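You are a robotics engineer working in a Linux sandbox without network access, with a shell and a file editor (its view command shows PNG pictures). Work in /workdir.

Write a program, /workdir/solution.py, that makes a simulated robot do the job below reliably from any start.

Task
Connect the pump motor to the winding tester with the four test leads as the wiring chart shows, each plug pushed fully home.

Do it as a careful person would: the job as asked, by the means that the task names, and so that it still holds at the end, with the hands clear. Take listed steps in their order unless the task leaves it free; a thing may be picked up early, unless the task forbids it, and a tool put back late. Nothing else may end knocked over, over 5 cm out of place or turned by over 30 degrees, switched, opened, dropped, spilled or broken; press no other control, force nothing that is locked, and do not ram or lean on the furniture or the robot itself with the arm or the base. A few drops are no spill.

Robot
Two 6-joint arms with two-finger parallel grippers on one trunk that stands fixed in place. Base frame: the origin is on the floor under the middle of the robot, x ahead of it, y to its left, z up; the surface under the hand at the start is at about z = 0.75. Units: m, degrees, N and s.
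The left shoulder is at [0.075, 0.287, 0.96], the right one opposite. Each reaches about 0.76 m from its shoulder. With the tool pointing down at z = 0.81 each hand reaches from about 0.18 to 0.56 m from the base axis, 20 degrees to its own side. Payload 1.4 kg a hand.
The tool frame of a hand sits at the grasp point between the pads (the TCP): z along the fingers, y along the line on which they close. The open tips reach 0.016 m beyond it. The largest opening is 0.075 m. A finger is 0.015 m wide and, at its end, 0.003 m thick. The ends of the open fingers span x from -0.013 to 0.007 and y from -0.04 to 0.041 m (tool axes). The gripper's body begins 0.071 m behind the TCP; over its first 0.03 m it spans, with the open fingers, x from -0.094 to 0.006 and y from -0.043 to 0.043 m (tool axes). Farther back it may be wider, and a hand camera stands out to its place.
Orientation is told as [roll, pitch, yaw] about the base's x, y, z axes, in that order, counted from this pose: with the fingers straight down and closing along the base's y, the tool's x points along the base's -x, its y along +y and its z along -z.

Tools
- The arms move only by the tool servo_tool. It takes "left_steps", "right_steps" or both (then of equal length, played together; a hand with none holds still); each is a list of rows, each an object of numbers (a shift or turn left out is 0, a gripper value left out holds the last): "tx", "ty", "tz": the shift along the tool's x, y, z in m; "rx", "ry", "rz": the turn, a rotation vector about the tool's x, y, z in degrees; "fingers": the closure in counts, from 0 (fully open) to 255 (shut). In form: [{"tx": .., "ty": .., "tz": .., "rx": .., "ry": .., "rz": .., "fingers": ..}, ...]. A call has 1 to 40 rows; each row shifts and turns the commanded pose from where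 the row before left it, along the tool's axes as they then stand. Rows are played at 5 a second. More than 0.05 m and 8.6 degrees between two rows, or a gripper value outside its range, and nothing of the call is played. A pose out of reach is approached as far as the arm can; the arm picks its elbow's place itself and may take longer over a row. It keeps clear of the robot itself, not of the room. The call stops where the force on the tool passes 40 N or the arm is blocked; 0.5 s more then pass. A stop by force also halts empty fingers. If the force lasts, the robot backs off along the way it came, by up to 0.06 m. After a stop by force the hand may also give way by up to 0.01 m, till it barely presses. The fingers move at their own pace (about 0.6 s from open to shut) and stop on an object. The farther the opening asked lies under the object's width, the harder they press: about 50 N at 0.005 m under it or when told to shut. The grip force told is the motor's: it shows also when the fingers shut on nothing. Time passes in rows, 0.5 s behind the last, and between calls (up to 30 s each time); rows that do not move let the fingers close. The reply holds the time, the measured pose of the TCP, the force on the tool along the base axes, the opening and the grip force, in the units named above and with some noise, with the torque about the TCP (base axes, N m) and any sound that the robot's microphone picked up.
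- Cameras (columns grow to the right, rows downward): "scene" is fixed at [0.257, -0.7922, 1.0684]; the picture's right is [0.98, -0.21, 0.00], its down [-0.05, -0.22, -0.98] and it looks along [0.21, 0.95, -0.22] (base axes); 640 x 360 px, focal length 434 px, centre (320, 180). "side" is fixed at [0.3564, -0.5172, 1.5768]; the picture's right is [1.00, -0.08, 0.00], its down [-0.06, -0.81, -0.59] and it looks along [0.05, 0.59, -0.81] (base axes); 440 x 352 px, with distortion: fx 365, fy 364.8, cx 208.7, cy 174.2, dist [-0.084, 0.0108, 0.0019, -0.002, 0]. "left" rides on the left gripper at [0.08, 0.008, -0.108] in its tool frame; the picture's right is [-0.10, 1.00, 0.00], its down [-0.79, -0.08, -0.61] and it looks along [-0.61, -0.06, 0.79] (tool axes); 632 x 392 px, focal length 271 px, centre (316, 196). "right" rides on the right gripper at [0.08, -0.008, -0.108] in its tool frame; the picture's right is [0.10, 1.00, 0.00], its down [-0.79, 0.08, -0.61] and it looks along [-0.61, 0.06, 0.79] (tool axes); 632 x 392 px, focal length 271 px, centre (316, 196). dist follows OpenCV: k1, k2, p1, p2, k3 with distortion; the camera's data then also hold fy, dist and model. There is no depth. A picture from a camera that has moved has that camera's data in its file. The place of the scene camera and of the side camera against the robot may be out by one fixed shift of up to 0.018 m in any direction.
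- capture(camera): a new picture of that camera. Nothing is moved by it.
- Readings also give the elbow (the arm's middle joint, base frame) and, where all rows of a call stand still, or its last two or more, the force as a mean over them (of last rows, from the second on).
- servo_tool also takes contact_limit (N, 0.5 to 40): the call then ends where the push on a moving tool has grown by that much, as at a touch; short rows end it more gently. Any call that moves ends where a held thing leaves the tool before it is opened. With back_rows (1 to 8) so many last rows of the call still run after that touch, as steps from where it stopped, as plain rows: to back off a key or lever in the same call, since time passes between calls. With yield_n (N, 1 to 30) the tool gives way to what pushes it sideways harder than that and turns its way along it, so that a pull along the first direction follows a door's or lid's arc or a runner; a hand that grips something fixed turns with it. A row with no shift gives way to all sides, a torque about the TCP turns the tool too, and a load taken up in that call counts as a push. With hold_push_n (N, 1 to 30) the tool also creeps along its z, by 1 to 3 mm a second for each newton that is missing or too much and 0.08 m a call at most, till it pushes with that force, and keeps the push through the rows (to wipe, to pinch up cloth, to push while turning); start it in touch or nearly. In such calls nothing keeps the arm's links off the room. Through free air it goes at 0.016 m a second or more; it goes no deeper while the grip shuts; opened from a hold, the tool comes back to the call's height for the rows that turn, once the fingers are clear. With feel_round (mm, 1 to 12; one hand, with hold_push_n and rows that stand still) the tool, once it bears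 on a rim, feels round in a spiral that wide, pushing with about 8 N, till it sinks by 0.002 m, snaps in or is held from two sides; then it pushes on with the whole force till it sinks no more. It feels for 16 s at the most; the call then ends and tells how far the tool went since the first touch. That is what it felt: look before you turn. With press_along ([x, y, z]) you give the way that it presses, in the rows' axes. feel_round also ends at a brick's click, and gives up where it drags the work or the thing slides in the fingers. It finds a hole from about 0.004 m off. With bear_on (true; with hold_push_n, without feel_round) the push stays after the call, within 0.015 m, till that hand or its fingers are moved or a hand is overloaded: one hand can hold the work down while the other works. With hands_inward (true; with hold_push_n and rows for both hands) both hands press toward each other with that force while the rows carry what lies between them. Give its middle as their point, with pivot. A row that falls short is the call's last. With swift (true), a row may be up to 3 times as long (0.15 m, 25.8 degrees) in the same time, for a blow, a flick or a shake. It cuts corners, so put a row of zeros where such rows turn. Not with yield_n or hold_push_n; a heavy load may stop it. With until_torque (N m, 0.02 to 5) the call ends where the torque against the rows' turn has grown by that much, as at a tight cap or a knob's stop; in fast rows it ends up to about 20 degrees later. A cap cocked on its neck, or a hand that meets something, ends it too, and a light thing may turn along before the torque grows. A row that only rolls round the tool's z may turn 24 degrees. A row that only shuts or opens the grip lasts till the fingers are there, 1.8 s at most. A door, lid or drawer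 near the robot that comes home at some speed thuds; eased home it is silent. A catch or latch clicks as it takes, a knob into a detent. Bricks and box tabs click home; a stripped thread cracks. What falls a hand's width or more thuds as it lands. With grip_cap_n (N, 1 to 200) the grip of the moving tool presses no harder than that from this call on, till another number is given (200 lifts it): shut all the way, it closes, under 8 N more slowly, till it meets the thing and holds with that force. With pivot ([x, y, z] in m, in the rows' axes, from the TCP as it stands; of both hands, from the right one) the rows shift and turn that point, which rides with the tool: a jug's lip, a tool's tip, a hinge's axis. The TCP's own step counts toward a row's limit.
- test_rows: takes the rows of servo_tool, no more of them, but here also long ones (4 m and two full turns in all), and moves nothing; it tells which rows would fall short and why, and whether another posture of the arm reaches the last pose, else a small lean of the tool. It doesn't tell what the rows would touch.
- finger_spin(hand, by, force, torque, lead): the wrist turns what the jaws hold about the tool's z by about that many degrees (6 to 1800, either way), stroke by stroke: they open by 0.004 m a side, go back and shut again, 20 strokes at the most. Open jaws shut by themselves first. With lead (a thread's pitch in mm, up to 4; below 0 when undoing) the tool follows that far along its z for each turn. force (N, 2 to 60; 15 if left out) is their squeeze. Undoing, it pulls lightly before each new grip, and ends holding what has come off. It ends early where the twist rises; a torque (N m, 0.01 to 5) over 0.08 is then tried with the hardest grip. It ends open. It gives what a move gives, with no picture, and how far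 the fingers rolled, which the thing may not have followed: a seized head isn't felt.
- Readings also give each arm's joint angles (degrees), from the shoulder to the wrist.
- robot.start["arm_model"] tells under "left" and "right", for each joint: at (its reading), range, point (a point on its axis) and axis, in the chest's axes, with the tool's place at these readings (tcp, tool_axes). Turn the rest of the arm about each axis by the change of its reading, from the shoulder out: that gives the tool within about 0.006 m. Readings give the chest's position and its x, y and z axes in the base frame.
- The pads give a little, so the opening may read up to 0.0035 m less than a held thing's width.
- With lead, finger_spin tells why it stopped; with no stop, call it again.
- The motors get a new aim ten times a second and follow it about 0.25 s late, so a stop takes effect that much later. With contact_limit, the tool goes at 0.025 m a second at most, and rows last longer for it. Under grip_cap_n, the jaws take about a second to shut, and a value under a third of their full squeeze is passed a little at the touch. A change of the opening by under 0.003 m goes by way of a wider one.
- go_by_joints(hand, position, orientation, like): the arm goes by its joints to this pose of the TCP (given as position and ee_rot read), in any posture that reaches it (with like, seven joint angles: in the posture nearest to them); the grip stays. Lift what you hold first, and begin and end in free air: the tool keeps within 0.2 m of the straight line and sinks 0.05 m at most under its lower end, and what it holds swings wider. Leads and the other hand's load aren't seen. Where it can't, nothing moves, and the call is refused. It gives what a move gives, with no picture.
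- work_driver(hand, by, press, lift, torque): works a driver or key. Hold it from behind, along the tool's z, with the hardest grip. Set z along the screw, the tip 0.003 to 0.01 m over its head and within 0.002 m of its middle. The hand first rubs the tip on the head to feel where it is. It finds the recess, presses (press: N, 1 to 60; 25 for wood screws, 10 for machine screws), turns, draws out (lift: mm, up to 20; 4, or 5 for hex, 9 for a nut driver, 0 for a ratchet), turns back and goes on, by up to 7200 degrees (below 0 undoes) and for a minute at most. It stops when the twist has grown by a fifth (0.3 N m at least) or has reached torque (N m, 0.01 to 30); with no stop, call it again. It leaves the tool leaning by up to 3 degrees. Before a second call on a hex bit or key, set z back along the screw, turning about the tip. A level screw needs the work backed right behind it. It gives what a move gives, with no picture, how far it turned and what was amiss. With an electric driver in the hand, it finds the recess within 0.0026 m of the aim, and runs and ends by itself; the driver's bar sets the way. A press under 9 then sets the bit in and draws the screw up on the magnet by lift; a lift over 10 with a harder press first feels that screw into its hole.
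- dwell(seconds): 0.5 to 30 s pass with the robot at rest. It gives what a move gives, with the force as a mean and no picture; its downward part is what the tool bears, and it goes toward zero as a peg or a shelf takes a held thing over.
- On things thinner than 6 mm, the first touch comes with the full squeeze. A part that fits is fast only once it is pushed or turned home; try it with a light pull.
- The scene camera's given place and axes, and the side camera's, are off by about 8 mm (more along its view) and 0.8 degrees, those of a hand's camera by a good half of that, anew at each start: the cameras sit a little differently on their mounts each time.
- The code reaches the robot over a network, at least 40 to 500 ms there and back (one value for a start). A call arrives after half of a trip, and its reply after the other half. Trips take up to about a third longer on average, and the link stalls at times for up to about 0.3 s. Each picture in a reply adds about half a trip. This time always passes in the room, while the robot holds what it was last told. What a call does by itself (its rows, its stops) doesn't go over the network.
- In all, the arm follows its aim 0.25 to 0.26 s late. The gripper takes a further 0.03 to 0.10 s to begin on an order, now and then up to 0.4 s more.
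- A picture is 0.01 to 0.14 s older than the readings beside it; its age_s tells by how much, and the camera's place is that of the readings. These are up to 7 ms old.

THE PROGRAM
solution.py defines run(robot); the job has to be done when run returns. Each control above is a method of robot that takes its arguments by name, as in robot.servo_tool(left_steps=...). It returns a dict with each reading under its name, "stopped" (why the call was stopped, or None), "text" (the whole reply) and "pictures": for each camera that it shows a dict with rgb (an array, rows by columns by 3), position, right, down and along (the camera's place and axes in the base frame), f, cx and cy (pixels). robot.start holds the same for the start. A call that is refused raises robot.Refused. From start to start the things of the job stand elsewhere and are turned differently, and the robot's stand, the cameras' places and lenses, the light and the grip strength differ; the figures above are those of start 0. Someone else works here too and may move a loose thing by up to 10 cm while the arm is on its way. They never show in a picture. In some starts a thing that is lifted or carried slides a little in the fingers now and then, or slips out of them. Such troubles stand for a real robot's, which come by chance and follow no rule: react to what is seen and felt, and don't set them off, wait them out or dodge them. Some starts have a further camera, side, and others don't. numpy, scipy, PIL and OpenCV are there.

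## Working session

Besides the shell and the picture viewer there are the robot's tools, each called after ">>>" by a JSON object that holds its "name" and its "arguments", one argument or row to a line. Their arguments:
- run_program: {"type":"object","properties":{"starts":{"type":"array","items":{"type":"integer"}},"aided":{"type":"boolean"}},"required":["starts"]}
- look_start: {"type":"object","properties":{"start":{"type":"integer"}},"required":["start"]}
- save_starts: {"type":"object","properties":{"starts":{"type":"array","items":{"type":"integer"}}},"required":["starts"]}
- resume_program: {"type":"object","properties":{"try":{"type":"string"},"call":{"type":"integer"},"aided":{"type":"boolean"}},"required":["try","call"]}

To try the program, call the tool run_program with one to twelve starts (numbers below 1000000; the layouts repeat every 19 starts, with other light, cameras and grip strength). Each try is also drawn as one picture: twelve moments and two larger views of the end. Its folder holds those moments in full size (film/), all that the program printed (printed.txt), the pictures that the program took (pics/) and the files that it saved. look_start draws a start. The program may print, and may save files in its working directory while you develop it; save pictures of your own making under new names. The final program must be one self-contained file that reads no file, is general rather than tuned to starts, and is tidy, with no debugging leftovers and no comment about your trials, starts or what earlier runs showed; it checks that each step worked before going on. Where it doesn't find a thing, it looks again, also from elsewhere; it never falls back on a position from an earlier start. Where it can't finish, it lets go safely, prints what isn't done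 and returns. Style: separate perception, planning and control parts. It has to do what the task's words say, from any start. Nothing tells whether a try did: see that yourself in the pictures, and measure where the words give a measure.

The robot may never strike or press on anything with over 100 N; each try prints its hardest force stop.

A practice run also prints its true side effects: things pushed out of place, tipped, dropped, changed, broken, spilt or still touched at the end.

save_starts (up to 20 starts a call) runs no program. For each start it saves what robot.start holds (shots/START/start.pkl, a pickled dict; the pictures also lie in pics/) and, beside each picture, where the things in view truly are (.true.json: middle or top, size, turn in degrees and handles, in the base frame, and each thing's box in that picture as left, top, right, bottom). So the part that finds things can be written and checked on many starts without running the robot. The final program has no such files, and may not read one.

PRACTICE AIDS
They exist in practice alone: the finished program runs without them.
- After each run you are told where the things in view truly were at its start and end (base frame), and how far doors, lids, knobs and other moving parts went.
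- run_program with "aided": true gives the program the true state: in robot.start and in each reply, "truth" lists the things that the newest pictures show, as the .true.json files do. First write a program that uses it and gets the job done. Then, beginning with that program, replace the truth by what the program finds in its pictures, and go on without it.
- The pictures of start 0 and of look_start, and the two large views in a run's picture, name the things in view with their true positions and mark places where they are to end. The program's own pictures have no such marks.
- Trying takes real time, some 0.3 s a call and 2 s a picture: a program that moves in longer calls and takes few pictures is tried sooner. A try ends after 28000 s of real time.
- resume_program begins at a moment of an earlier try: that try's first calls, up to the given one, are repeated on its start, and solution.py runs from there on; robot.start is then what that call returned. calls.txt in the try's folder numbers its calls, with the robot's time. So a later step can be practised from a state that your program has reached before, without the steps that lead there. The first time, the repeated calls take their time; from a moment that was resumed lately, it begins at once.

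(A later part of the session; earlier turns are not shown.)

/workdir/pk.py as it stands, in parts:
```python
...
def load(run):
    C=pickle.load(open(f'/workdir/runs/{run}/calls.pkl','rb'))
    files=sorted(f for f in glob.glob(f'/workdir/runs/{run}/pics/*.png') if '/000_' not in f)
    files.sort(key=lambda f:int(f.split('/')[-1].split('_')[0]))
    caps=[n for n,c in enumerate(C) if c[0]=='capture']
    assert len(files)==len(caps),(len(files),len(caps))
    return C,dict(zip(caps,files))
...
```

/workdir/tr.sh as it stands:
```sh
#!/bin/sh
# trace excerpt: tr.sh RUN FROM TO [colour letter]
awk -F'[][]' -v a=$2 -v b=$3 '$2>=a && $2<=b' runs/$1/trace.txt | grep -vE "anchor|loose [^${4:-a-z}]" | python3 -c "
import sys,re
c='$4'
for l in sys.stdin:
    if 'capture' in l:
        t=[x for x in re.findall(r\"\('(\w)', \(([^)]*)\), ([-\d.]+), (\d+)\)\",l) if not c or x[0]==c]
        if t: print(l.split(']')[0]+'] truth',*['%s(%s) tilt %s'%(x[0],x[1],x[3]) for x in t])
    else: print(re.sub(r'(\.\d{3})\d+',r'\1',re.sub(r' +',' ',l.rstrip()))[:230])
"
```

>>> {"name": "run_program", "arguments": {
  "starts": [171,138,214,215,216,217,218,219,223,225,226,211],
  "aided": true
}}

```text
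start 171: the program ran to its end; ended at 526 s after 348 calls; force stops 0; side effects: none; picture: runs/020_start171/film.png
truly, at the start (base frame, m): red test lead middle [0.283, 0.211, 0.749]; red test plug middle [0.314, 0.049, 0.757], turned -162.0 degrees; red test plug middle [0.355, 0.062, 0.756], turned -162.0 degrees; blue test lead middle [0.351, -0.291, 0.753]; blue test plug middle [0.309, -0.131, 0.756], turned 7.0 degrees; blue test plug middle [0.353, -0.126, 0.756], turned 7.0 degrees; yellow test lead middle [0.437, 0.253, 0.753]; yellow test plug middle [0.417, 0.088, 0.756], turned -179.0 degrees; yellow test plug middle [0.461, 0.089, 0.756], turned -179.0 degrees; green test lead middle [0.402, -0.188, 0.753]; green test plug middle [0.404, -0.021, 0.756], turned -30.0 degrees; green test plug middle [0.442, -0.043, 0.756], turned -30.0 degrees
truly, at the end (base frame, m): red test lead middle [0.548, 0.096, 0.822]; red test plug middle [0.552, 0.18, 0.808], turned 115.0 degrees; red test plug middle [0.559, -0.04, 0.816], turned 96.0 degrees; blue test lead middle [0.552, 0.047, 0.834]; blue test plug middle [0.559, -0.08, 0.816], turned 88.0 degrees; blue test plug middle [0.552, 0.26, 0.808], turned 74.0 degrees; yellow test lead middle [0.536, 0.032, 0.82]; yellow test plug middle [0.552, 0.14, 0.808], turned 91.0 degrees; yellow test plug middle [0.559, -0.12, 0.816], turned 31.0 degrees; green test lead middle [0.554, 0.013, 0.834]; green test plug middle [0.559, -0.16, 0.816], turned 83.0 degrees; green test plug middle [0.552, 0.22, 0.808], turned 89.0 degrees

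start 138: the program ran to its end; ended at 1865 s after 1003 calls; force stops 22, the hardest at 54 N; side effects: none; picture: runs/020_start138/film.png
truly, at the start (base frame, m): red test lead middle [0.357, 0.303, 0.753]; red test plug middle [0.31, 0.143, 0.756], turned 171.0 degrees; red test plug middle [0.351, 0.139, 0.756], turned 175.0 degrees; blue test lead middle [0.444, -0.227, 0.753]; blue test plug middle [0.427, -0.063, 0.756], turned -2.0 degrees; blue test plug middle [0.471, -0.064, 0.756], turned -2.0 degrees; yellow test lead middle [0.389, 0.269, 0.754]; yellow test plug middle [0.394, 0.103, 0.756], turned -171.0 degrees; yellow test plug middle [0.437, 0.111, 0.756], turned -169.0 degrees; green test lead middle [0.422, -0.156, 0.753]; green test plug middle [0.4, 0.008, 0.756], turned -1.0 degrees; green test plug middle [0.444, 0.008, 0.756], turned -1.0 degrees
truly, at the end (base frame, m): red test lead middle [0.534, 0.143, 0.816]; red test plug middle [0.552, 0.23, 0.808], turned 89.0 degrees; red test plug middle [0.559, 0.01, 0.816], turned -30.0 degrees; blue test lead middle [0.533, 0.111, 0.823]; blue test plug middle [0.552, 0.31, 0.81], turned 114.0 degrees; blue test plug middle [0.559, -0.03, 0.816], turned 88.0 degrees; yellow test lead middle [0.517, 0.269, 0.801]; yellow test plug middle [0.553, 0.193, 0.811], turned 77.0 degrees; yellow test plug middle [0.319, 0.209, 0.758], turned -146.0 degrees; green test lead middle [0.536, 0.057, 0.827]; green test plug middle [0.552, 0.27, 0.809], turned 173.0 degrees; green test plug middle [0.559, -0.11, 0.816], turned 90.0 degrees
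Not done: the yellow lead is not plugged home in COM on the tester.

start 214: the program ran to its end; ended at 756 s after 446 calls; force stops 0; side effects: none; picture: runs/020_start214/film.png
truly, at the start (base frame, m): red test lead middle [0.357, 0.303, 0.753]; red test plug middle [0.31, 0.143, 0.756], turned 171.0 degrees; red test plug middle [0.351, 0.139, 0.756], turned 175.0 degrees; blue test lead middle [0.444, -0.227, 0.753]; blue test plug middle [0.427, -0.063, 0.756], turned -2.0 degrees; blue test plug middle [0.471, -0.064, 0.756], turned -2.0 degrees; yellow test lead middle [0.389, 0.269, 0.754]; yellow test plug middle [0.394, 0.103, 0.756], turned -171.0 degrees; yellow test plug middle [0.437, 0.111, 0.756], turned -169.0 degrees; green test lead middle [0.422, -0.157, 0.753]; green test plug middle [0.4, 0.008, 0.756], turned -1.0 degrees; green test plug middle [0.444, 0.008, 0.756], turned -1.0 degrees
truly, at the end (base frame, m): red test lead middle [0.532, 0.151, 0.818]; red test plug middle [0.559, 0.01, 0.816], turned 28.0 degrees; red test plug middle [0.552, 0.23, 0.808], turned 91.0 degrees; blue test lead middle [0.543, 0.099, 0.838]; blue test plug middle [0.552, 0.31, 0.808], turned 148.0 degrees; blue test plug middle [0.559, -0.03, 0.816], turned 90.0 degrees; yellow test lead middle [0.525, 0.111, 0.816]; yellow test plug middle [0.559, -0.07, 0.816], turned 31.0 degrees; yellow test plug middle [0.552, 0.19, 0.808], turned 120.0 degrees; green test lead middle [0.515, 0.063, 0.828]; green test plug middle [0.552, 0.27, 0.808], turned -29.0 degrees; green test plug middle [0.559, -0.11, 0.816], turned -92.0 degrees

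start 215: the program ran to its end; ended at 555 s after 342 calls; force stops 0; side effects: none; picture: runs/020_start215/film.png
truly, at the start (base frame, m): red test lead middle [0.345, 0.127, 0.753]; red test plug middle [0.277, -0.022, 0.756], turned 162.0 degrees; red test plug middle [0.316, -0.034, 0.756], turned 177.0 degrees; blue test lead middle [0.273, -0.284, 0.752]; blue test plug middle [0.265, -0.119, 0.756], turned -5.0 degrees; blue test plug middle [0.309, -0.123, 0.756], turned -5.0 degrees; yellow test lead middle [0.392, 0.12, 0.753]; yellow test plug middle [0.363, -0.043, 0.756], turned 174.0 degrees; yellow test plug middle [0.406, -0.044, 0.756], turned 177.0 degrees; green test lead middle [0.38, -0.302, 0.753]; green test plug middle [0.363, -0.137, 0.756], turned -2.0 degrees; green test plug middle [0.407, -0.138, 0.756], turned -2.0 degrees
truly, at the end (base frame, m): red test lead middle [0.492, -0.028, 0.832]; red test plug middle [0.502, 0.08, 0.808], turned -31.0 degrees; red test plug middle [0.509, -0.14, 0.816], turned -32.0 degrees; blue test lead middle [0.474, -0.038, 0.822]; blue test plug middle [0.502, 0.159, 0.808], turned 142.0 degrees; blue test plug middle [0.509, -0.18, 0.816], turned 88.0 degrees; yellow test lead middle [0.468, -0.043, 0.815]; yellow test plug middle [0.509, -0.22, 0.816], turned 140.0 degrees; yellow test plug middle [0.502, 0.04, 0.808], turned 90.0 degrees; green test lead middle [0.479, -0.095, 0.841]; green test plug middle [0.502, 0.12, 0.808], turned 149.0 degrees; green test plug middle [0.509, -0.26, 0.816], turned 88.0 degrees

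start 216: the program ran to its end; ended at 656 s after 428 calls; force stops 0; side effects: none; picture: runs/020_start216/film.png
truly, at the start (base frame, m): red test lead middle [0.329, 0.217, 0.752]; red test plug middle [0.315, 0.053, 0.756], turned -177.0 degrees; red test plug middle [0.359, 0.055, 0.756], turned -177.0 degrees; blue test lead middle [0.376, -0.286, 0.753]; blue test plug middle [0.323, -0.13, 0.756], turned 11.0 degrees; blue test plug middle [0.366, -0.121, 0.756], turned 11.0 degrees; yellow test lead middle [0.425, 0.322, 0.753]; yellow test plug middle [0.39, 0.16, 0.756], turned 175.0 degrees; yellow test plug middle [0.433, 0.156, 0.756], turned 175.0 degrees; green test lead middle [0.466, -0.114, 0.753]; green test plug middle [0.44, 0.034, 0.756], turned 25.0 degrees; green test plug middle [0.48, 0.052, 0.756], turned 25.0 degrees
truly, at the end (base frame, m): red test lead middle [0.522, 0.066, 0.807]; red test plug middle [0.559, -0.04, 0.816], turned -72.0 degrees; red test plug middle [0.552, 0.18, 0.808], turned 93.0 degrees; blue test lead middle [0.549, 0.045, 0.835]; blue test plug middle [0.559, -0.08, 0.816], turned 90.0 degrees; blue test plug middle [0.552, 0.26, 0.808], turned -29.0 degrees; yellow test lead middle [0.553, 0.052, 0.824]; yellow test plug middle [0.552, 0.14, 0.808], turned 90.0 degrees; yellow test plug middle [0.559, -0.119, 0.816], turned 118.0 degrees; green test lead middle [0.53, 0.01, 0.831]; green test plug middle [0.552, 0.22, 0.808], turned 92.0 degrees; green test plug middle [0.559, -0.16, 0.816], turned 90.0 degrees

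start 217: the program ran to its end; ended at 738 s after 416 calls; force stops 0; side effects: none; picture: runs/020_start217/film.png
truly, at the start (base frame, m): red test lead middle [0.329, 0.122, 0.754]; red test plug middle [0.266, -0.03, 0.756], turned 171.0 degrees; red test plug middle [0.308, -0.043, 0.756], turned 164.0 degrees; blue test lead middle [0.31, -0.278, 0.753]; blue test plug middle [0.262, -0.12, 0.756], turned 8.0 degrees; blue test plug middle [0.306, -0.113, 0.756], turned 8.0 degrees; yellow test lead middle [0.296, 0.125, 0.753]; yellow test plug middle [0.367, -0.024, 0.757], turned -144.0 degrees; yellow test plug middle [0.41, 0.003, 0.757], turned -146.0 degrees; green test lead middle [0.333, -0.406, 0.753]; green test plug middle [0.357, -0.241, 0.757], turned -15.0 degrees; green test plug middle [0.399, -0.254, 0.756], turned -16.0 degrees
truly, at the end (base frame, m): red test lead middle [0.547, -0.025, 0.837]; red test plug middle [0.502, 0.08, 0.808], turned -30.0 degrees; red test plug middle [0.509, -0.14, 0.816], turned 119.0 degrees; blue test lead middle [0.509, -0.024, 0.834]; blue test plug middle [0.509, -0.18, 0.816], turned 86.0 degrees; blue test plug middle [0.502, 0.16, 0.808], turned 35.0 degrees; yellow test lead middle [0.51, -0.046, 0.832]; yellow test plug middle [0.502, 0.04, 0.808], turned 121.0 degrees; yellow test plug middle [0.509, -0.22, 0.816], turned 70.0 degrees; green test lead middle [0.499, -0.106, 0.841]; green test plug middle [0.509, -0.26, 0.816], turned 84.0 degrees; green test plug middle [0.502, 0.119, 0.809], turned 33.0 degrees

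start 218: the program ran to its end; ended at 382 s after 277 calls; force stops 1, the hardest at 42 N; side effects: none; picture: runs/020_start218/film.png
truly, at the start (base frame, m): red test lead middle [0.37, 0.274, 0.753]; red test plug middle [0.326, 0.114, 0.756], turned 172.0 degrees; red test plug middle [0.369, 0.108, 0.756], turned 172.0 degrees; blue test lead middle [0.437, -0.113, 0.753]; blue test plug middle [0.416, 0.05, 0.756], turned 2.0 degrees; blue test plug middle [0.459, 0.052, 0.756], turned 2.0 degrees; yellow test lead middle [0.446, 0.301, 0.753]; yellow test plug middle [0.411, 0.139, 0.756], turned 175.0 degrees; yellow test plug middle [0.455, 0.136, 0.756], turned 175.0 degrees; green test lead middle [0.491, -0.221, 0.753]; green test plug middle [0.429, -0.067, 0.756], turned 12.0 degrees; green test plug middle [0.472, -0.057, 0.756], turned 14.0 degrees
truly, at the end (base frame, m): red test lead middle [0.517, 0.1, 0.828]; red test plug middle [0.559, -0.04, 0.816], turned 31.0 degrees; red test plug middle [0.552, 0.18, 0.808], turned 90.0 degrees; blue test lead middle [0.38, -0.224, 0.756]; blue test plug middle [0.413, 0.064, 0.756], turned -3.0 degrees; blue test plug middle [0.313, -0.472, 0.757], turned -38.0 degrees; yellow test lead middle [0.524, 0.068, 0.86]; yellow test plug middle [0.552, 0.14, 0.808], turned 90.0 degrees; yellow test plug middle [0.559, -0.12, 0.816], turned 180.0 degrees; green test lead middle [0.396, -0.333, 0.756]; green test plug middle [0.279, -0.501, 0.757], turned -3.0 degrees; green test plug middle [0.473, -0.064, 0.756], turned -17.0 degrees
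Gave up: the hand fell short
Not done: the blue lead is not plugged home in AUX on the tester.
Not done: the blue lead is not plugged home in Z2 on the motor.
Not done: the green lead is not plugged home in EARTH on the tester.
Not done: the green lead is not plugged home in PE on the motor.

start 219: the program ran to its end; ended at 603 s after 336 calls; force stops 0; side effects: none; picture: runs/020_start219/film.png
truly, at the start (base frame, m): red test lead middle [0.35, 0.187, 0.753]; red test plug middle [0.315, 0.025, 0.756], turned 176.0 degrees; red test plug middle [0.359, 0.022, 0.756], turned 176.0 degrees; blue test lead middle [0.379, -0.371, 0.754]; blue test plug middle [0.371, -0.21, 0.757], turned -6.0 degrees; blue test plug middle [0.41, -0.205, 0.757], turned -12.0 degrees; yellow test lead middle [0.405, 0.056, 0.753]; yellow test plug middle [0.324, -0.083, 0.756], turned 148.0 degrees; yellow test plug middle [0.361, -0.107, 0.756], turned 148.0 degrees; green test lead middle [0.388, -0.275, 0.753]; green test plug middle [0.427, -0.116, 0.756], turned -16.0 degrees; green test plug middle [0.469, -0.129, 0.756], turned -18.0 degrees
truly, at the end (base frame, m): red test lead middle [0.53, -0.01, 0.817]; red test plug middle [0.559, -0.14, 0.816], turned 33.0 degrees; red test plug middle [0.552, 0.08, 0.808], turned 86.0 degrees; blue test lead middle [0.548, -0.052, 0.851]; blue test plug middle [0.559, -0.18, 0.816], turned -28.0 degrees; blue test plug middle [0.552, 0.16, 0.808], turned -1.0 degrees; yellow test lead middle [0.535, -0.043, 0.825]; yellow test plug middle [0.559, -0.22, 0.816], turned 32.0 degrees; yellow test plug middle [0.552, 0.04, 0.808], turned 91.0 degrees; green test lead middle [0.501, -0.088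, 0.847]; green test plug middle [0.559, -0.26, 0.816], turned 89.0 degrees; green test plug middle [0.552, 0.12, 0.808], turned -3.0 degrees

start 223: the program ran to its end; ended at 780 s after 426 calls; force stops 0; side effects: none; picture: runs/020_start223/film.png
truly, at the start (base frame, m): red test lead middle [0.361, 0.249, 0.753]; red test plug middle [0.375, 0.104, 0.756], turned 171.0 degrees; red test plug middle [0.418, 0.097, 0.756], turned 171.0 degrees; blue test lead middle [0.348, -0.139, 0.753]; blue test plug middle [0.319, 0.027, 0.756], turned 3.0 degrees; blue test plug middle [0.364, 0.023, 0.756], turned -4.0 degrees; yellow test lead middle [0.452, 0.332, 0.753]; yellow test plug middle [0.393, 0.177, 0.756], turned 167.0 degrees; yellow test plug middle [0.436, 0.166, 0.756], turned 167.0 degrees; green test lead middle [0.41, -0.188, 0.753]; green test plug middle [0.431, -0.026, 0.756], turned -12.0 degrees; green test plug middle [0.475, -0.034, 0.756], turned -20.0 degrees
truly, at the end (base frame, m): red test lead middle [0.513, 0.14, 0.807]; red test plug middle [0.559, 0.01, 0.816], turned 89.0 degrees; red test plug middle [0.552, 0.23, 0.808], turned 97.0 degrees; blue test lead middle [0.544, 0.121, 0.822]; blue test plug middle [0.559, -0.03, 0.816], turned 88.0 degrees; blue test plug middle [0.552, 0.31, 0.808], turned 91.0 degrees; yellow test lead middle [0.553, 0.0, 0.851]; yellow test plug middle [0.552, 0.19, 0.808], turned 40.0 degrees; yellow test plug middle [0.559, -0.07, 0.816], turned 1.0 degrees; green test lead middle [0.542, 0.067, 0.842]; green test plug middle [0.559, -0.11, 0.816], turned 86.0 degrees; green test plug middle [0.552, 0.27, 0.808], turned 59.0 degrees

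start 225: the program ran to its end; ended at 835 s after 493 calls; force stops 1, the hardest at 42 N; side effects: none; picture: runs/020_start225/film.png
truly, at the start (base frame, m): red test lead middle [0.396, 0.214, 0.754]; red test plug middle [0.319, 0.071, 0.756], turned 173.0 degrees; red test plug middle [0.365, 0.05, 0.757], turned 163.0 degrees; blue test lead middle [0.389, -0.308, 0.753]; blue test plug middle [0.328, -0.154, 0.756], turned 14.0 degrees; blue test plug middle [0.371, -0.144, 0.756], turned 11.0 degrees; yellow test lead middle [0.373, 0.21, 0.754]; yellow test plug middle [0.413, 0.047, 0.756], turned -157.0 degrees; yellow test plug middle [0.452, 0.067, 0.757], turned -158.0 degrees; green test lead middle [0.445, -0.313, 0.753]; green test plug middle [0.42, -0.151, 0.756], turned 10.0 degrees; green test plug middle [0.464, -0.148, 0.756], turned 0.0 degrees
truly, at the end (base frame, m): red test lead middle [0.556, 0.033, 0.823]; red test plug middle [0.559, -0.09, 0.816], turned -152.0 degrees; red test plug middle [0.552, 0.13, 0.808], turned -29.0 degrees; blue test lead middle [0.557, 0.057, 0.858]; blue test plug middle [0.552, 0.21, 0.808], turned -153.0 degrees; blue test plug middle [0.559, -0.13, 0.816], turned 151.0 degrees; yellow test lead middle [0.542, 0.013, 0.83]; yellow test plug middle [0.552, 0.09, 0.808], turned -117.0 degrees; yellow test plug middle [0.559, -0.169, 0.816], turned -105.0 degrees; green test lead middle [0.538, -0.039, 0.835]; green test plug middle [0.559, -0.21, 0.816], turned 32.0 degrees; green test plug middle [0.552, 0.17, 0.808], turned -20.0 degrees

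start 226: the program ran to its end; ended at 680 s after 378 calls; force stops 0; side effects: none; picture: runs/020_start226/film.png
truly, at the start (base frame, m): red test lead middle [0.393, 0.163, 0.753]; red test plug middle [0.318, 0.016, 0.756], turned 161.0 degrees; red test plug middle [0.359, 0.001, 0.756], turned 161.0 degrees; blue test lead middle [0.277, -0.339, 0.744]; blue test plug middle [0.327, -0.182, 0.756], turned -26.0 degrees; blue test plug middle [0.367, -0.201, 0.756], turned -26.0 degrees; yellow test lead middle [0.35, 0.084, 0.753]; yellow test plug middle [0.315, -0.073, 0.756], turned 173.0 degrees; yellow test plug middle [0.358, -0.079, 0.756], turned 173.0 degrees; green test lead middle [0.417, -0.233, 0.753]; green test plug middle [0.405, -0.065, 0.756], turned -15.0 degrees; green test plug middle [0.447, -0.077, 0.756], turned -15.0 degrees
truly, at the end (base frame, m): red test lead middle [0.534, -0.013, 0.82]; red test plug middle [0.552, 0.08, 0.808], turned 91.0 degrees; red test plug middle [0.559, -0.14, 0.816], turned 88.0 degrees; blue test lead middle [0.536, -0.048, 0.835]; blue test plug middle [0.552, 0.16, 0.808], turned 146.0 degrees; blue test plug middle [0.559, -0.18, 0.816], turned 87.0 degrees; yellow test lead middle [0.512, -0.046, 0.809]; yellow test plug middle [0.552, 0.04, 0.808], turned 90.0 degrees; yellow test plug middle [0.559, -0.22, 0.816], turned 167.0 degrees; green test lead middle [0.533, -0.094, 0.837]; green test plug middle [0.552, 0.12, 0.808], turned 90.0 degrees; green test plug middle [0.559, -0.26, 0.816], turned 92.0 degrees

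start 211: the program ran to its end; ended at 602 s after 342 calls; force stops 0; side effects: none; picture: runs/020_start211/film.png
truly, at the start (base frame, m): red test lead middle [0.345, 0.201, 0.753]; red test plug middle [0.318, 0.037, 0.756], turned 178.0 degrees; red test plug middle [0.362, 0.036, 0.756], turned 178.0 degrees; blue test lead middle [0.355, -0.272, 0.753]; blue test plug middle [0.317, -0.111, 0.756], turned 6.0 degrees; blue test plug middle [0.36, -0.107, 0.756], turned 6.0 degrees; yellow test lead middle [0.431, 0.146, 0.753]; yellow test plug middle [0.399, -0.012, 0.756], turned 167.0 degrees; yellow test plug middle [0.442, -0.022, 0.756], turned 167.0 degrees; green test lead middle [0.455, -0.306, 0.753]; green test plug middle [0.399, -0.15, 0.756], turned 12.0 degrees; green test plug middle [0.442, -0.141, 0.756], turned 12.0 degrees
truly, at the end (base frame, m): red test lead middle [0.526, 0.007, 0.816]; red test plug middle [0.559, -0.14, 0.816], turned 29.0 degrees; red test plug middle [0.552, 0.08, 0.808], turned 95.0 degrees; blue test lead middle [0.529, -0.037, 0.824]; blue test plug middle [0.552, 0.16, 0.808], turned 160.0 degrees; blue test plug middle [0.559, -0.18, 0.816], turned 87.0 degrees; yellow test lead middle [0.539, -0.069, 0.822]; yellow test plug middle [0.552, 0.04, 0.808], turned 92.0 degrees; yellow test plug middle [0.559, -0.22, 0.816], turned 59.0 degrees; green test lead middle [0.541, -0.098, 0.835]; green test plug middle [0.559, -0.26, 0.816], turned 87.0 degrees; green test plug middle [0.552, 0.12, 0.808], turned 60.0 degrees
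```

```bash
cd /workdir && cat sm.sh && ./sm.sh 020_start218 | cut -c1-200 | head -60
```

```text
#!/bin/sh
# short summary of runs
for d in "$@"; do echo "== $d $(grep -E 'END' runs/$d/trace.txt)"; grep -E "UNTANGLE|FETCH|SWEEP|PULLED|STEP|SETBACK|CRASH|CAUGHT|MISSED|HOME|reseat|pushed|passed its limit|left the tool|leaves|thud|laid|blocked" runs/$d/trace.txt | python3 -c "
import sys,re
out=''
for l in sys.stdin:
    n=re.match(r'\[(\d+)\]',l); n=n[1] if n else '?'
    if 'STEP' in l:
        m=re.search(r\"STEP (\S+) \('(\w+)', '(\w+)'\) (\w+)\",l); out+='\n[%s] %s-%s %s c%.1f%s: '%(n,m[2],m[3][0],m[4][0].upper(),float(m[1]),'' if l.strip().endswith('False') else ' MOVE')
    elif 'UNTANGLE' in l: out+='UNTANGLE(%s) '%' '.join(w[:5] for w in l.split()[2:])
    elif 'FETCH' in l:
        m=re.search(r\"FETCH (\S+) \('(\w+)', '(\w+)'\) (\w+)\",l); out+='\n[%s] FETCH %s-%s %s c%.1f: '%(n,m[2],m[3][0],m[4][0].upper(),float(m[1]))
    elif 'SWEEP' in l: out+='SWEEP%s '%n
    elif 'PULLED' in l: out+='PULLED%s '%n
    elif 'MISSED' in l: out+='x'
    elif 'CAUGHT' in l: out+='O '
    elif 'pushed' in l: w=l.split(); out+=w[2]+('! ' if w[3]=='True' else ' ')
    elif 'HOME' in l: out+='HOME '
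    elif 'reseat' in l: out+='\n   [%s] reseat '%n
    elif 'laid' in l: out+='laid '
    elif 'SETBACK' in l: out+='<%s:%s> '%(n,l.split('SETBACK ')[1].strip()[:50])
    elif 'thud' in l: out+='THUD%s '%n
    elif 'passed its limit' in l: out+='FSTOP%s '%n
    elif 'left the tool' in l: out+='LOST%s '%n
    else: out+=l[:150]
print(out.strip())
"; done
== 020_start218 [277] END 876.0821 51.0878
[23] blue-t L c3.9 MOVE: laid 
[39] red-m L c0.0: 11 O 17! 23 HOME 
[74] red-t L c3.0: 11 O 17! 23 HOME 
[106] yellow-m L c0.0: 11 O 17! 23 HOME 
[142] yellow-t L c4.2: <145:the plug is not where it was> 
[149] yellow-t L c6.7: <152:the plug is not where it was> 
[156] yellow-t L c7.9: 11 O 17! 23 HOME UNTANGLE(blue green right True) 
[189] green-t R c3.0: 
[200] blue-m L c5.6: FSTOP208 <208:the hand was stopped on its way> <209:the hand fell short> laid <215:the hand fell short> <216:the hand fell short> <217:the hand fell short> <219:the hand fell shor
```

```bash
cd /workdir && ./sm.sh 020_start138 | cut -c1-170 | head -150
```

```text
== 020_start138 [1003] END 4222.4738 290.7833
UNTANGLE(red yello left False) 
[23] yellow-m L c0.1: laid 
[44] red-m L c3.0: 11 x11 O 17! 23 HOME 
[89] red-t L c3.0: 11 O 17! 23 HOME 
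[124] yellow-m L c4.0: <131:the grip is not on the plug> 
[136] yellow-m L c6.0: 11 O 17 23! HOME 
[187] FETCH yellow-t L c15.4: laid 
[204] yellow-t L c0.6: FSTOP212 <212:the hand was stopped on its way> <213:the hand fell short> <214:the hand fell short> laid 
[223] yellow-t L c1.1: FSTOP231 <231:the hand was stopped on its way> <232:the hand fell short> laid 
[240] yellow-t R c2.3: FSTOP249 <249:the hand was stopped on its way> laid 
[257] yellow-t R c1.3: FSTOP267 <267:the hand was stopped on its way> FSTOP268 <268:the hand was stopped on its way> FSTOP269 <269:the hand was stopped on its way> FSTOP2
[275] yellow-t L c8.5 MOVE: laid THUD289 <289:the hand was stopped on its way> 
   [304] reseat <304:the plug is out of its socket> 
[309] red-t L c7.2 MOVE: laid 
[326] red-t L c5.0: <346:the plug has slid in the fingers> laid 
[355] red-t L c5.0: 11 O 17! 23 HOME UNTANGLE(blue green right False) 
[388] green-t R c0.4: laid 
[406] blue-t R c0.0: 11 O 17! 23 HOME 
[439] blue-m L c4.7 MOVE: laid 
[456] blue-m L c3.5: SWEEP471 SWEEP479 SWEEP487 11 O 17! FSTOP503 23 HOME 
[513] green-t R c1.0: 11 O 17! 23 HOME 
[547] green-m R c5.0 MOVE: laid 
[564] green-m L c0.0: 11 O 17 23! HOME 
[596] yellow-t L c5.0: FSTOP605 <605:the hand was stopped on its way> <606:the hand fell short> laid 
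[614] yellow-t L c3.0: FSTOP623 <623:the hand was stopped on its way> <624:the hand fell short> laid 
[632] yellow-t R c3.3: THUD642 <642:the hand was stopped on its way> 
[647] yellow-t L c4.0: FSTOP656 <656:the hand was stopped on its way> <657:the hand fell short> laid 
[680] FETCH yellow-t L c15.1: laid 
[698] yellow-t L c1.5: FSTOP706 <706:the hand was stopped on its way> <707:the hand fell short> laid 
[715] yellow-t L c1.0: FSTOP725 <725:the hand was stopped on its way> <726:the hand fell short> laid 
[734] yellow-t R c4.2: FSTOP743 <743:the hand was stopped on its way> <744:the hand fell short> [745]   servo ['right'] 3  t 1343.3 [([0.38, 0.1228, 0.8116], [3.8, 5.1, 0
[751] yellow-t R c5.2: THUD759 <759:the hand was stopped on its way> 
[764] yellow-t L c5.6 MOVE: laid 
[781] yellow-t L c9.1 MOVE: laid 
[798] yellow-t L c6.0: FSTOP808 <808:the hand was stopped on its way> <809:the hand fell short> laid 
[817] yellow-t L c4.0: FSTOP825 <825:the hand was stopped on its way> <826:the hand fell short> laid 
[834] yellow-t L c5.5: FSTOP843 <843:the hand was stopped on its way> <844:the hand fell short> laid 
[867] FETCH yellow-t L c15.4: laid 
[886] yellow-t L c0.0: <895:the hand fell short> <896:the hand fell short> FSTOP897 <897:the hand was stopped on its way> laid 
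[905] yellow-t R c0.1: FSTOP915 <915:the hand was stopped on its way> <916:the hand fell short> <917:the hand fell short> <918:the hand fell short> 
[923] yellow-t L c4.8 MOVE: laid 
[953] FETCH yellow-t L c15.2: LOST964 <964:the hand was stopped on its way> 
[969] yellow-t L c2.1: <977:the hand fell short> <978:the hand fell short> <979:the hand fell short> laid 
[987] yellow-t L c2.0: <996:the hand fell short> <997:the hand fell short> FSTOP998 <998:the hand was stopped on its way> laid
```

```bash
cd /workdir && ./tr.sh 020_start218 186 222 | grep -v "loose" | cut -c1-250; ls runs/020_start218/film runs/020_start218/pics | head -40 | tr '\n' ' '
```

```text
[186] servo ['left'] 18 t 282.1 [([0.301, 0.325, 0.993], [1.9, 0.2, 0.9], 0.024)]
[187] servo ['left', 'right'] 7 t 284.1 [([0.317, 0.111, 0.968], [-1.8, 0.6, -0.7], 0.075), ([0.315, -0.146, 0.969], [2.0, 1.6, 0.8], 0.074)]
[189] UNTANGLE blue green right True
[189] STEP 3.014 ('green', 'tester') right [ 0.432 -0.042 0.756] 103.902 [33. 0. 0.] False
[190] servo ['left'] 7 t 288.7 [([0.302, 0.323, 0.994], [1.1, 0.2, 0.7], 0.075)]
[191] servo ['right'] 11 t 291.5 [([0.439, -0.094, 0.804], [-2.8, 0.0, 1.1], 0.030)]
[192] hover [-0.797 2.037 0.177] 0.0 1.069
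[193] servo ['right'] 1 t 292.6 [([0.440, -0.085, 0.787], [1.2, -0.7, 0.8], 0.030)]
[194] servo ['right'] 1 t 293.3 [([0.439, -0.088, 0.785], [0.6, 0.3, -0.1], 0.030)]
[195] servo ['right'] 5 {'contact_limit': 14} t 294.9 [([0.437, -0.086, 0.769], [-0.8, -3.8, 7.4], 0.030)]
[195] touch [-2.368 0.775 0.805]
[196] servo ['right'] 1 t 295.9 [([0.436, -0.084, 0.771], [-1.9, -2.5, 6.4], 0.012)]
[197] servo ['right'] 5 t 297.5 [([0.434, -0.085, 0.814], [-0.3, 0.3, -0.7], 0.012)]
[198] servo ['right'] 17 t 301.7 [([0.338, -0.425, 0.87], [-1.3, 1.6, 0.0], 0.012)]
[199] servo ['left'] 10 t 304.3 [([0.321, 0.003, 0.970], [-0.1, 1.2, 1.2], 0.075)]
[200] truth b(0.314, -0.359, 0.766) tilt 49 b(0.402, -0.086, 0.756) tilt 90 g(0.329, -0.407, 0.845) tilt 91 g(0.473, -0.057, 0.756) tilt 90
[200] STEP 5.562 ('blue', 'motor') left [ 0.407 -0.06 0.756] 84.636 [-15. 0. 0.] False
[201] servo ['left'] 13 t 308.0 [([0.399, -0.105, 0.805], [2.9, -3.2, -0.4], 0.030)]
[202] truth b(0.401, -0.086, 0.756) tilt 90
[202] hover [-2.177 -2.294 0.963] 0.0 2.067
[203] servo ['left'] 1 t 309.1 [([0.394, -0.105, 0.789], [2.9, -3.6, -0.3], 0.030)]
[204] servo ['left'] 6 {'contact_limit': 14} t 311.2 [([0.394, -0.105, 0.773], [-2.7, 4.1, 2.3], 0.030)] stopped in row 6 (left hand): the force on the tool changed by as much as was asked; the commanded p
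[205] servo ['left'] 3 {'contact_limit': 14} t 312.7 [([0.394, -0.105, 0.773], [-2.3, 2.5, 1.7], 0.030)] stopped in row 3 (left hand): the force on the tool changed by as much as was asked; the commanded p
[205] touch [-1.124 0.478 3.845]
[206] servo ['left'] 1 t 313.7 [([0.394, -0.106, 0.774], [1.8, -1.4, 4.9], 0.013)]
[207] servo ['left'] 4 t 315.1 [([0.395, -0.105, 0.814], [-0.7, 1.6, -1.9], 0.013)]
[208] servo ['left', 'right'] 18 t 319.1 [([0.396, -0.053, 0.939], [-3.1, -2.7, -1.8], 0.013), ([0.328, -0.495, 0.919], [2.2, 3.6, -0.2], 0.011)] stopped in row 14 (left hand): the force on the tool passed its limit at 42 N (the r
[208] SETBACK the hand was stopped on its way
[209] servo ['left'] 7 t 321.3 [([0.377, 0.044, 0.794], [0.8, -0.2, -0.2], 0.013)] ['stops so far: 1, the hardest at 42 N']
[209] SETBACK the hand fell short
[210] servo ['left'] 1 t 322.3 [([0.389, 0.054, 0.793], [2.0, -2.2, -0.9], 0.013)] ['stops so far: 1, the hardest at 42 N']
[211] servo ['left'] 7 {'contact_limit': 14} t 324.3 [([0.392, 0.055, 0.769], [0.7, 0.2, 11.9], 0.013)] ['stops so far: 1, the hardest at 42 N']
[211] laid 0.004
[212] servo ['left'] 1 {'grip_cap_n': 200} t 325.2 [([0.397, 0.051, 0.770], [-0.2, -0.6, 10.8], 0.029)] ['stops so far: 1, the hardest at 42 N']
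[213] servo ['left'] 4 t 326.6 [([0.399, 0.051, 0.820], [-0.4, 0.0, -1.2], 0.029)] ['stops so far: 1, the hardest at 42 N']
[214] servo ['left'] 16 t 330.4 [([0.301, 0.325, 0.995], [1.6, -0.6, 0.6], 0.029)] ['stops so far: 1, the hardest at 42 N']
[215] servo ['right'] 14 t 331.6 [([0.327, -0.508, 0.906], [0.7, -0.1, -0.4], 0.011)] ['stops so far: 1, the hardest at 42 N']
[215] SETBACK the hand fell short
[216] servo ['right'] 14 t 332.6 [([0.327, -0.508, 0.906], [0.3, -0.3, -1.0], 0.011)] ['stops so far: 1, the hardest at 42 N']
[216] SETBACK the hand fell short
[217] servo ['right'] 14 t 333.7 [([0.327, -0.508, 0.906], [0.6, -0.2, -1.7], 0.011)] ['stops so far: 1, the hardest at 42 N']
[217] SETBACK the hand fell short
[218] servo ['right'] 1 {'grip_cap_n': 200} t 334.7 [([0.327, -0.508, 0.906], [-0.4, 0.2, -0.8], 0.029)] ['stops so far: 1, the hardest at 42 N']
[219] servo ['right'] 13 t 335.5 [([0.327, -0.508, 0.906], [0.3, 0.9, -0.1], 0.029)] ['stops so far: 1, the hardest at 42 N']
[219] SETBACK the hand fell short
[220] servo ['right'] 13 t 336.3 [([0.327, -0.508, 0.906], [-0.8, -0.7, -0.2], 0.029)] ['stops so far: 1, the hardest at 42 N']
[220] SETBACK the hand fell short
[221] servo ['right'] 13 t 337.1 [([0.327, -0.508, 0.906], [0.3, 0.5, 0.2], 0.029)] ['stops so far: 1, the hardest at 42 N']
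[221] SETBACK the hand fell short
[222] servo ['right'] 13 t 337.9 [([0.327, -0.508, 0.906], [0.4, -0.3, -0.4], 0.029)] ['stops so far: 1, the hardest at 42 N']
[222] SETBACK the hand fell short
runs/020_start218/film: 00_0s.png 01_25s.png 02_43s.png 03_72s.png 04_88s.png 05_112s.png 06_134s.png 07_176s.png 08_210s.png 09_269s.png 10_319s.png 11_382s.png  runs/020_start218/pics: 000_left.json 000_left.png 000_right.json 000_right.png 000_scene.json 000_scene.png 000_side.json 000_side.png 002_left.json 002_left.png 003_right.json 003_right.png 005_left.json 005_left.png 006_right.json 006_right.png 009_left.json 009_left.png 010_right.json 010_right.png 013_left.json 013_left.png 014_right.json 014_right.png 016_left.json 
```

View /workdir/runs/020_start218/film.png

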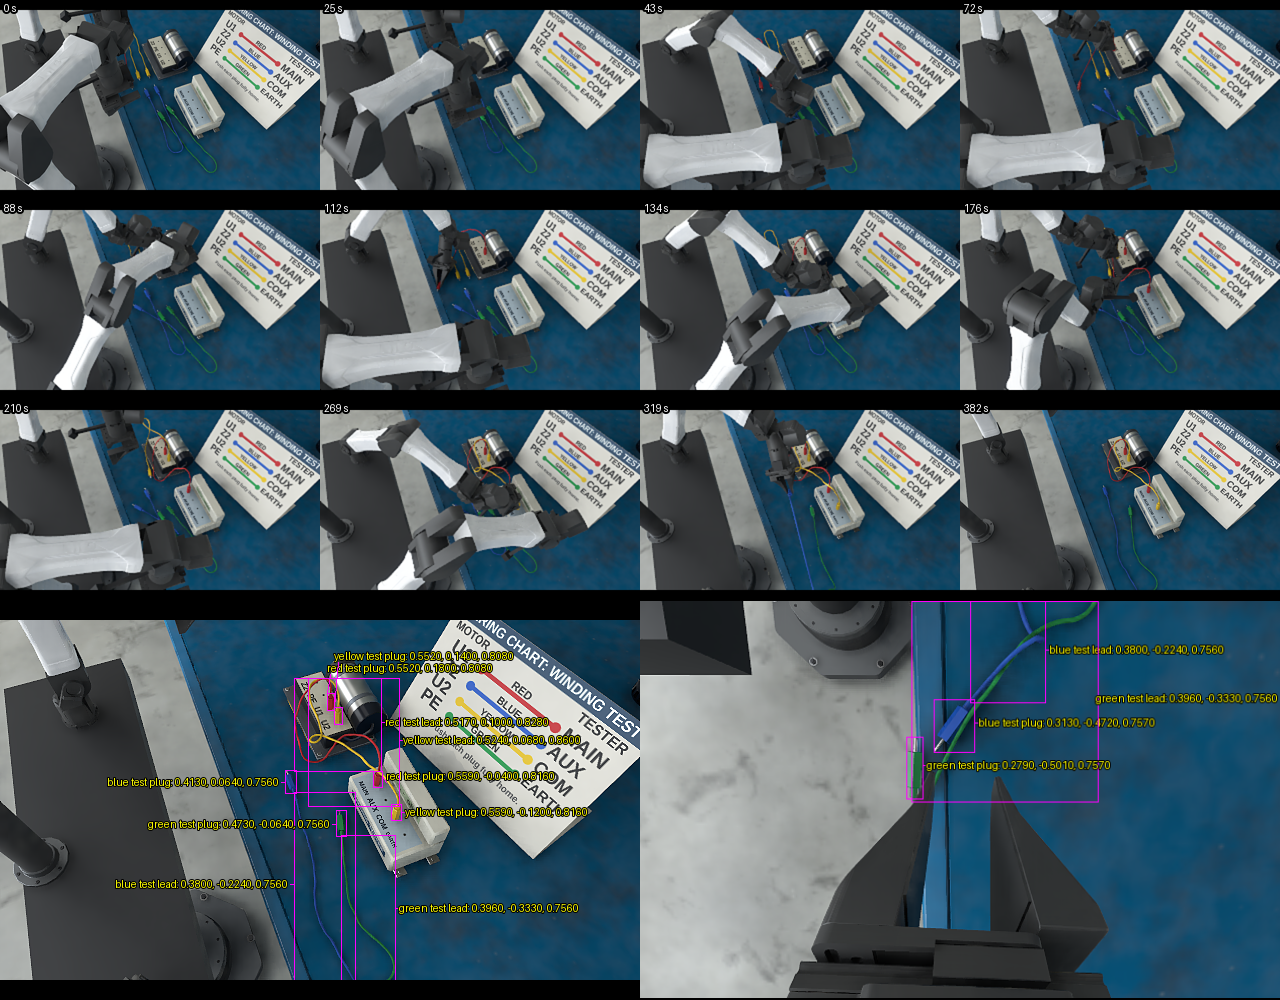

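```bash
cd /workdir && python3 - <<'E'
import pickle
c=pickle.load(open('runs/020_start218/calls.pkl','rb'))
for n in (198,208,209,215,219):
    name,k,r=c[n]; print('-----',n); print(r['text'][:1500])
    if n in(209,215): 
        for h in ('left_steps','right_steps'):
            for row in k.get(h,[])[:4]: print({a:round(b,4) for a,b in row.items()})
E
```

```text
----- 198
clock: 301.7
left_position: [0.3018, 0.3242, 0.994]
left_ee_rot: [-1.5, -3.4, -1.9]
left_wrist_force: [0.1, -0.5, -0.4]
left_moment: [0.05, -0.04, 0.03]
left_finger_gap: 0.0751
left_finger_force: 0.1
left_joint angles: [-5.7, 0.3, 0.0, 100.7, 75.9, 88.1, -7.6]
left_elbow: [0.0808, 0.302, 1.2241]
right_position: [0.3388, -0.4256, 0.87]
right_ee_rot: [-7.1, 40.1, -100.9]
right_wrist_force: [-1.3, 1.6, 0.0]
right_moment: [0.01, -0.01, -0.05]
right_finger_gap: 0.0122
right_finger_force: 54.0
right_joint angles: [-44.4, 42.8, 0.0, 90.0, 78.2, 62.3, 46.1]
right_elbow: [0.2021, -0.4389, 1.1541]
right joints allow a turn about the tool's z of: [70.0, -170.0]
chest position: [0.0001, -0.0001, 0.9599]
chest axes: [[1.0, 0.0, 0.0], [0.0, 1.0, 0.0], [0.0, 0.0, 1.0]]
----- 208
clock: 319.1
left_position: [0.3966, -0.0536, 0.9397]
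left_ee_rot: [22.5, -44.6, -124.6]
left_wrist_force: [-3.1, -2.7, -1.8]
left_moment: [-0.02, -0.08, 0.04]
left_finger_gap: 0.0136
left_finger_force: 54.1
left_joint angles: [37.9, 24.6, 0.0, 92.4, 30.6, 51.2, -65.7]
left_elbow: [0.163, 0.22, 1.2002]
right_position: [0.3287, -0.4954, 0.9192]
right_ee_rot: [-4.9, 37.3, -102.4]
right_wrist_force: [2.2, 3.6, -0.2]
right_moment: [0.18, -0.05, 0.05]
right_finger_gap: 0.0119
right_finger_force: 54.0
right_joint angles: [-52.6, 45.4, 0.0, 71.4, 93.0, 66.0, 41.7]
right_elbow: [0.186, -0.4651, 1.145]
left joints allow a turn about the tool's z of: [50.0, -190.0]
right joints allow a turn about the tool's z of: [0.0, 0.0]
chest position: [0.0001, -0.0001, 0.9599]
chest axes: [[1.0, 0.0001, 0.0], [-0.0001, 1.0, 0.0], [0.0, 0.0, 1.0]]
stops so far: 1, the hardest at 42 N
stopped in row 14 (left hand): the force on the tool passed its limit at 42 N (the readings are from after the stop); the commanded pose is now the measured one
----- 209
clock: 321.3
left_position: [0.3773, 0.0445, 0.7943]
left_ee_rot: [-0.6, -14.0, -120.0]
left_wrist_force: [0.8, -0.2, -0.2]
left_moment: [-0.04, 0.0, 0.03]
left_finger_gap: 0.0139
left_finger_force: 53.8
left_joint angles: [39.2, 39.4, 0.0, 93.7, 45.3, 76.1, -80.7]
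left_elbow: [0.2051, 0.1819, 1.1639]
right_position: [0.3274, -0.508, 0.9059]
right_ee_rot: [-3.9, 32.8, -100.5]
right_wrist_force: [-0.4, 0.6, -0.9]
right_moment: [0.0, 0.0, 0.02]
right_finger_gap: 0.0119
right_finger_force: 54.1
right_joint angles: [-52.6, 45.4, 0.0, 71.5, 89.3, 69.2, 41.8]
right_elbow: [0.186, -0.4651, 1.145]
left joints allow a turn about the tool's z of: [30.0, -210.0]
chest position: [0.0001, -0.0001, 0.9599]
chest axes: [[1.0, 0.0, 0.0], [0.0, 1.0, 0.0], [0.0, 0.0, 1.0]]
stops so far: 1, the hardest at 42 N
{'tx': 0.0209, 'ty': -0.0072, 'tz': 0.01, 'rx': 1.8187, 'ry': 3.9785, 'rz': 0.2464}
{'tx': 0.0199, 'ty': -0.008, 'tz': 0.0104, 'rx': 2.0806, 'ry': 3.96, 'rz': 0.4341}
{'tx': 0.0189, 'ty': -0.0088, 'tz': 0.0108, 'rx': 2.3327, 'ry': 3.9235, 'rz': 0.627}
{'tx': 0.0177, 'ty': -0.0094, 'tz': 0.0112, 'rx': 2.5738, 'ry': 3.8704, 'rz': 0.8242}
----- 215
clock: 331.6
left_position: [0.3017, 0.3251, 0.9952]
left_ee_rot: [-1.2, -3.4, -2.6]
left_wrist_force: [0.2, -0.1, 0.4]
left_moment: [-0.02, 0.0, -0.04]
left_finger_gap: 0.0296
left_finger_force: 0.1
left_joint angles: [-5.6, 0.3, 0.0, 100.4, 76.2, 88.3, -8.2]
left_elbow: [0.0811, 0.3021, 1.2241]
right_position: [0.3279, -0.5085, 0.906]
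right_ee_rot: [-3.7, 32.6, -100.4]
right_wrist_force: [0.7, -0.1, -0.4]
right_moment: [0.04, -0.02, -0.01]
right_finger_gap: 0.0119
right_finger_force: 54.0
right_joint angles: [-52.7, 45.3, 0.0, 71.4, 89.2, 69.3, 41.8]
right_elbow: [0.1859, -0.4651, 1.146]
right hand out of reach, approached as far as the arm can: row 1 (row 1: joint 4 at its end (1 is at the shoulder); short by 0.024 m and 1.0 degrees)
right joints allow a turn about the tool's z of: [0.0, 0.0]
chest position: [0.0001, -0.0001, 0.9599]
chest axes: [[1.0, 0.0, 0.0], [0.0, 1.0, 0.0], [0.0, 0.0, 1.0]]
stops so far: 1, the hardest at 42 N
{'tx': 0.0097, 'ty': 0.0146, 'tz': 0.0156, 'rx': 0.5208, 'ry': -0.1529, 'rz': -0.6252}
{'tx': 0.0106, 'ty': 0.0138, 'tz': 0.0159, 'rx': 0.5222, 'ry': -0.1057, 'rz': -0.6398}
{'tx': 0.0114, 'ty': 0.0129, 'tz': 0.0162, 'rx': 0.5283, 'ry': -0.0586, 'rz': -0.6528}
{'tx': 0.0121, 'ty': 0.0119, 'tz': 0.0165, 'rx': 0.5392, 'ry': -0.012, 'rz': -0.6642}
----- 219
clock: 335.5
left_position: [0.3016, 0.3251, 0.9952]
left_ee_rot: [-1.2, -3.4, -2.6]
left_wrist_force: [0.9, 0.0, 1.4]
left_moment: [0.02, 0.03, 0.02]
left_finger_gap: 0.0296
left_finger_force: 0.1
left_joint angles: [-5.6, 0.3, 0.0, 100.4, 76.2, 88.3, -8.2]
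left_elbow: [0.0811, 0.3021, 1.2241]
right_position: [0.3279, -0.5086, 0.9061]
right_ee_rot: [-3.7, 32.6, -100.4]
right_wrist_force: [0.3, 0.9, -0.1]
right_moment: [0.02, 0.01, -0.02]
right_finger_gap: 0.0299
right_finger_force: 0.2
right_joint angles: [-52.7, 45.3, 0.0, 71.4, 89.2, 69.3, 41.8]
right_elbow: [0.1859, -0.4651, 1.146]
right hand out of reach, approached as far as the arm can: row 1 (row 1: joint 4 at its end (1 is at the shoulder); short by 0.02 m and 8.0 degrees)
right joints allow a turn about the tool's z of: [0.0, 0.0]
chest position: [0.0001, -0.0001, 0.9599]
chest axes: [[1.0, 0.0, 0.0], [0.0, 1.0, 0.0], [0.0, 0.0, 1.0]]
stops so far: 1, the hardest at 42 N
```

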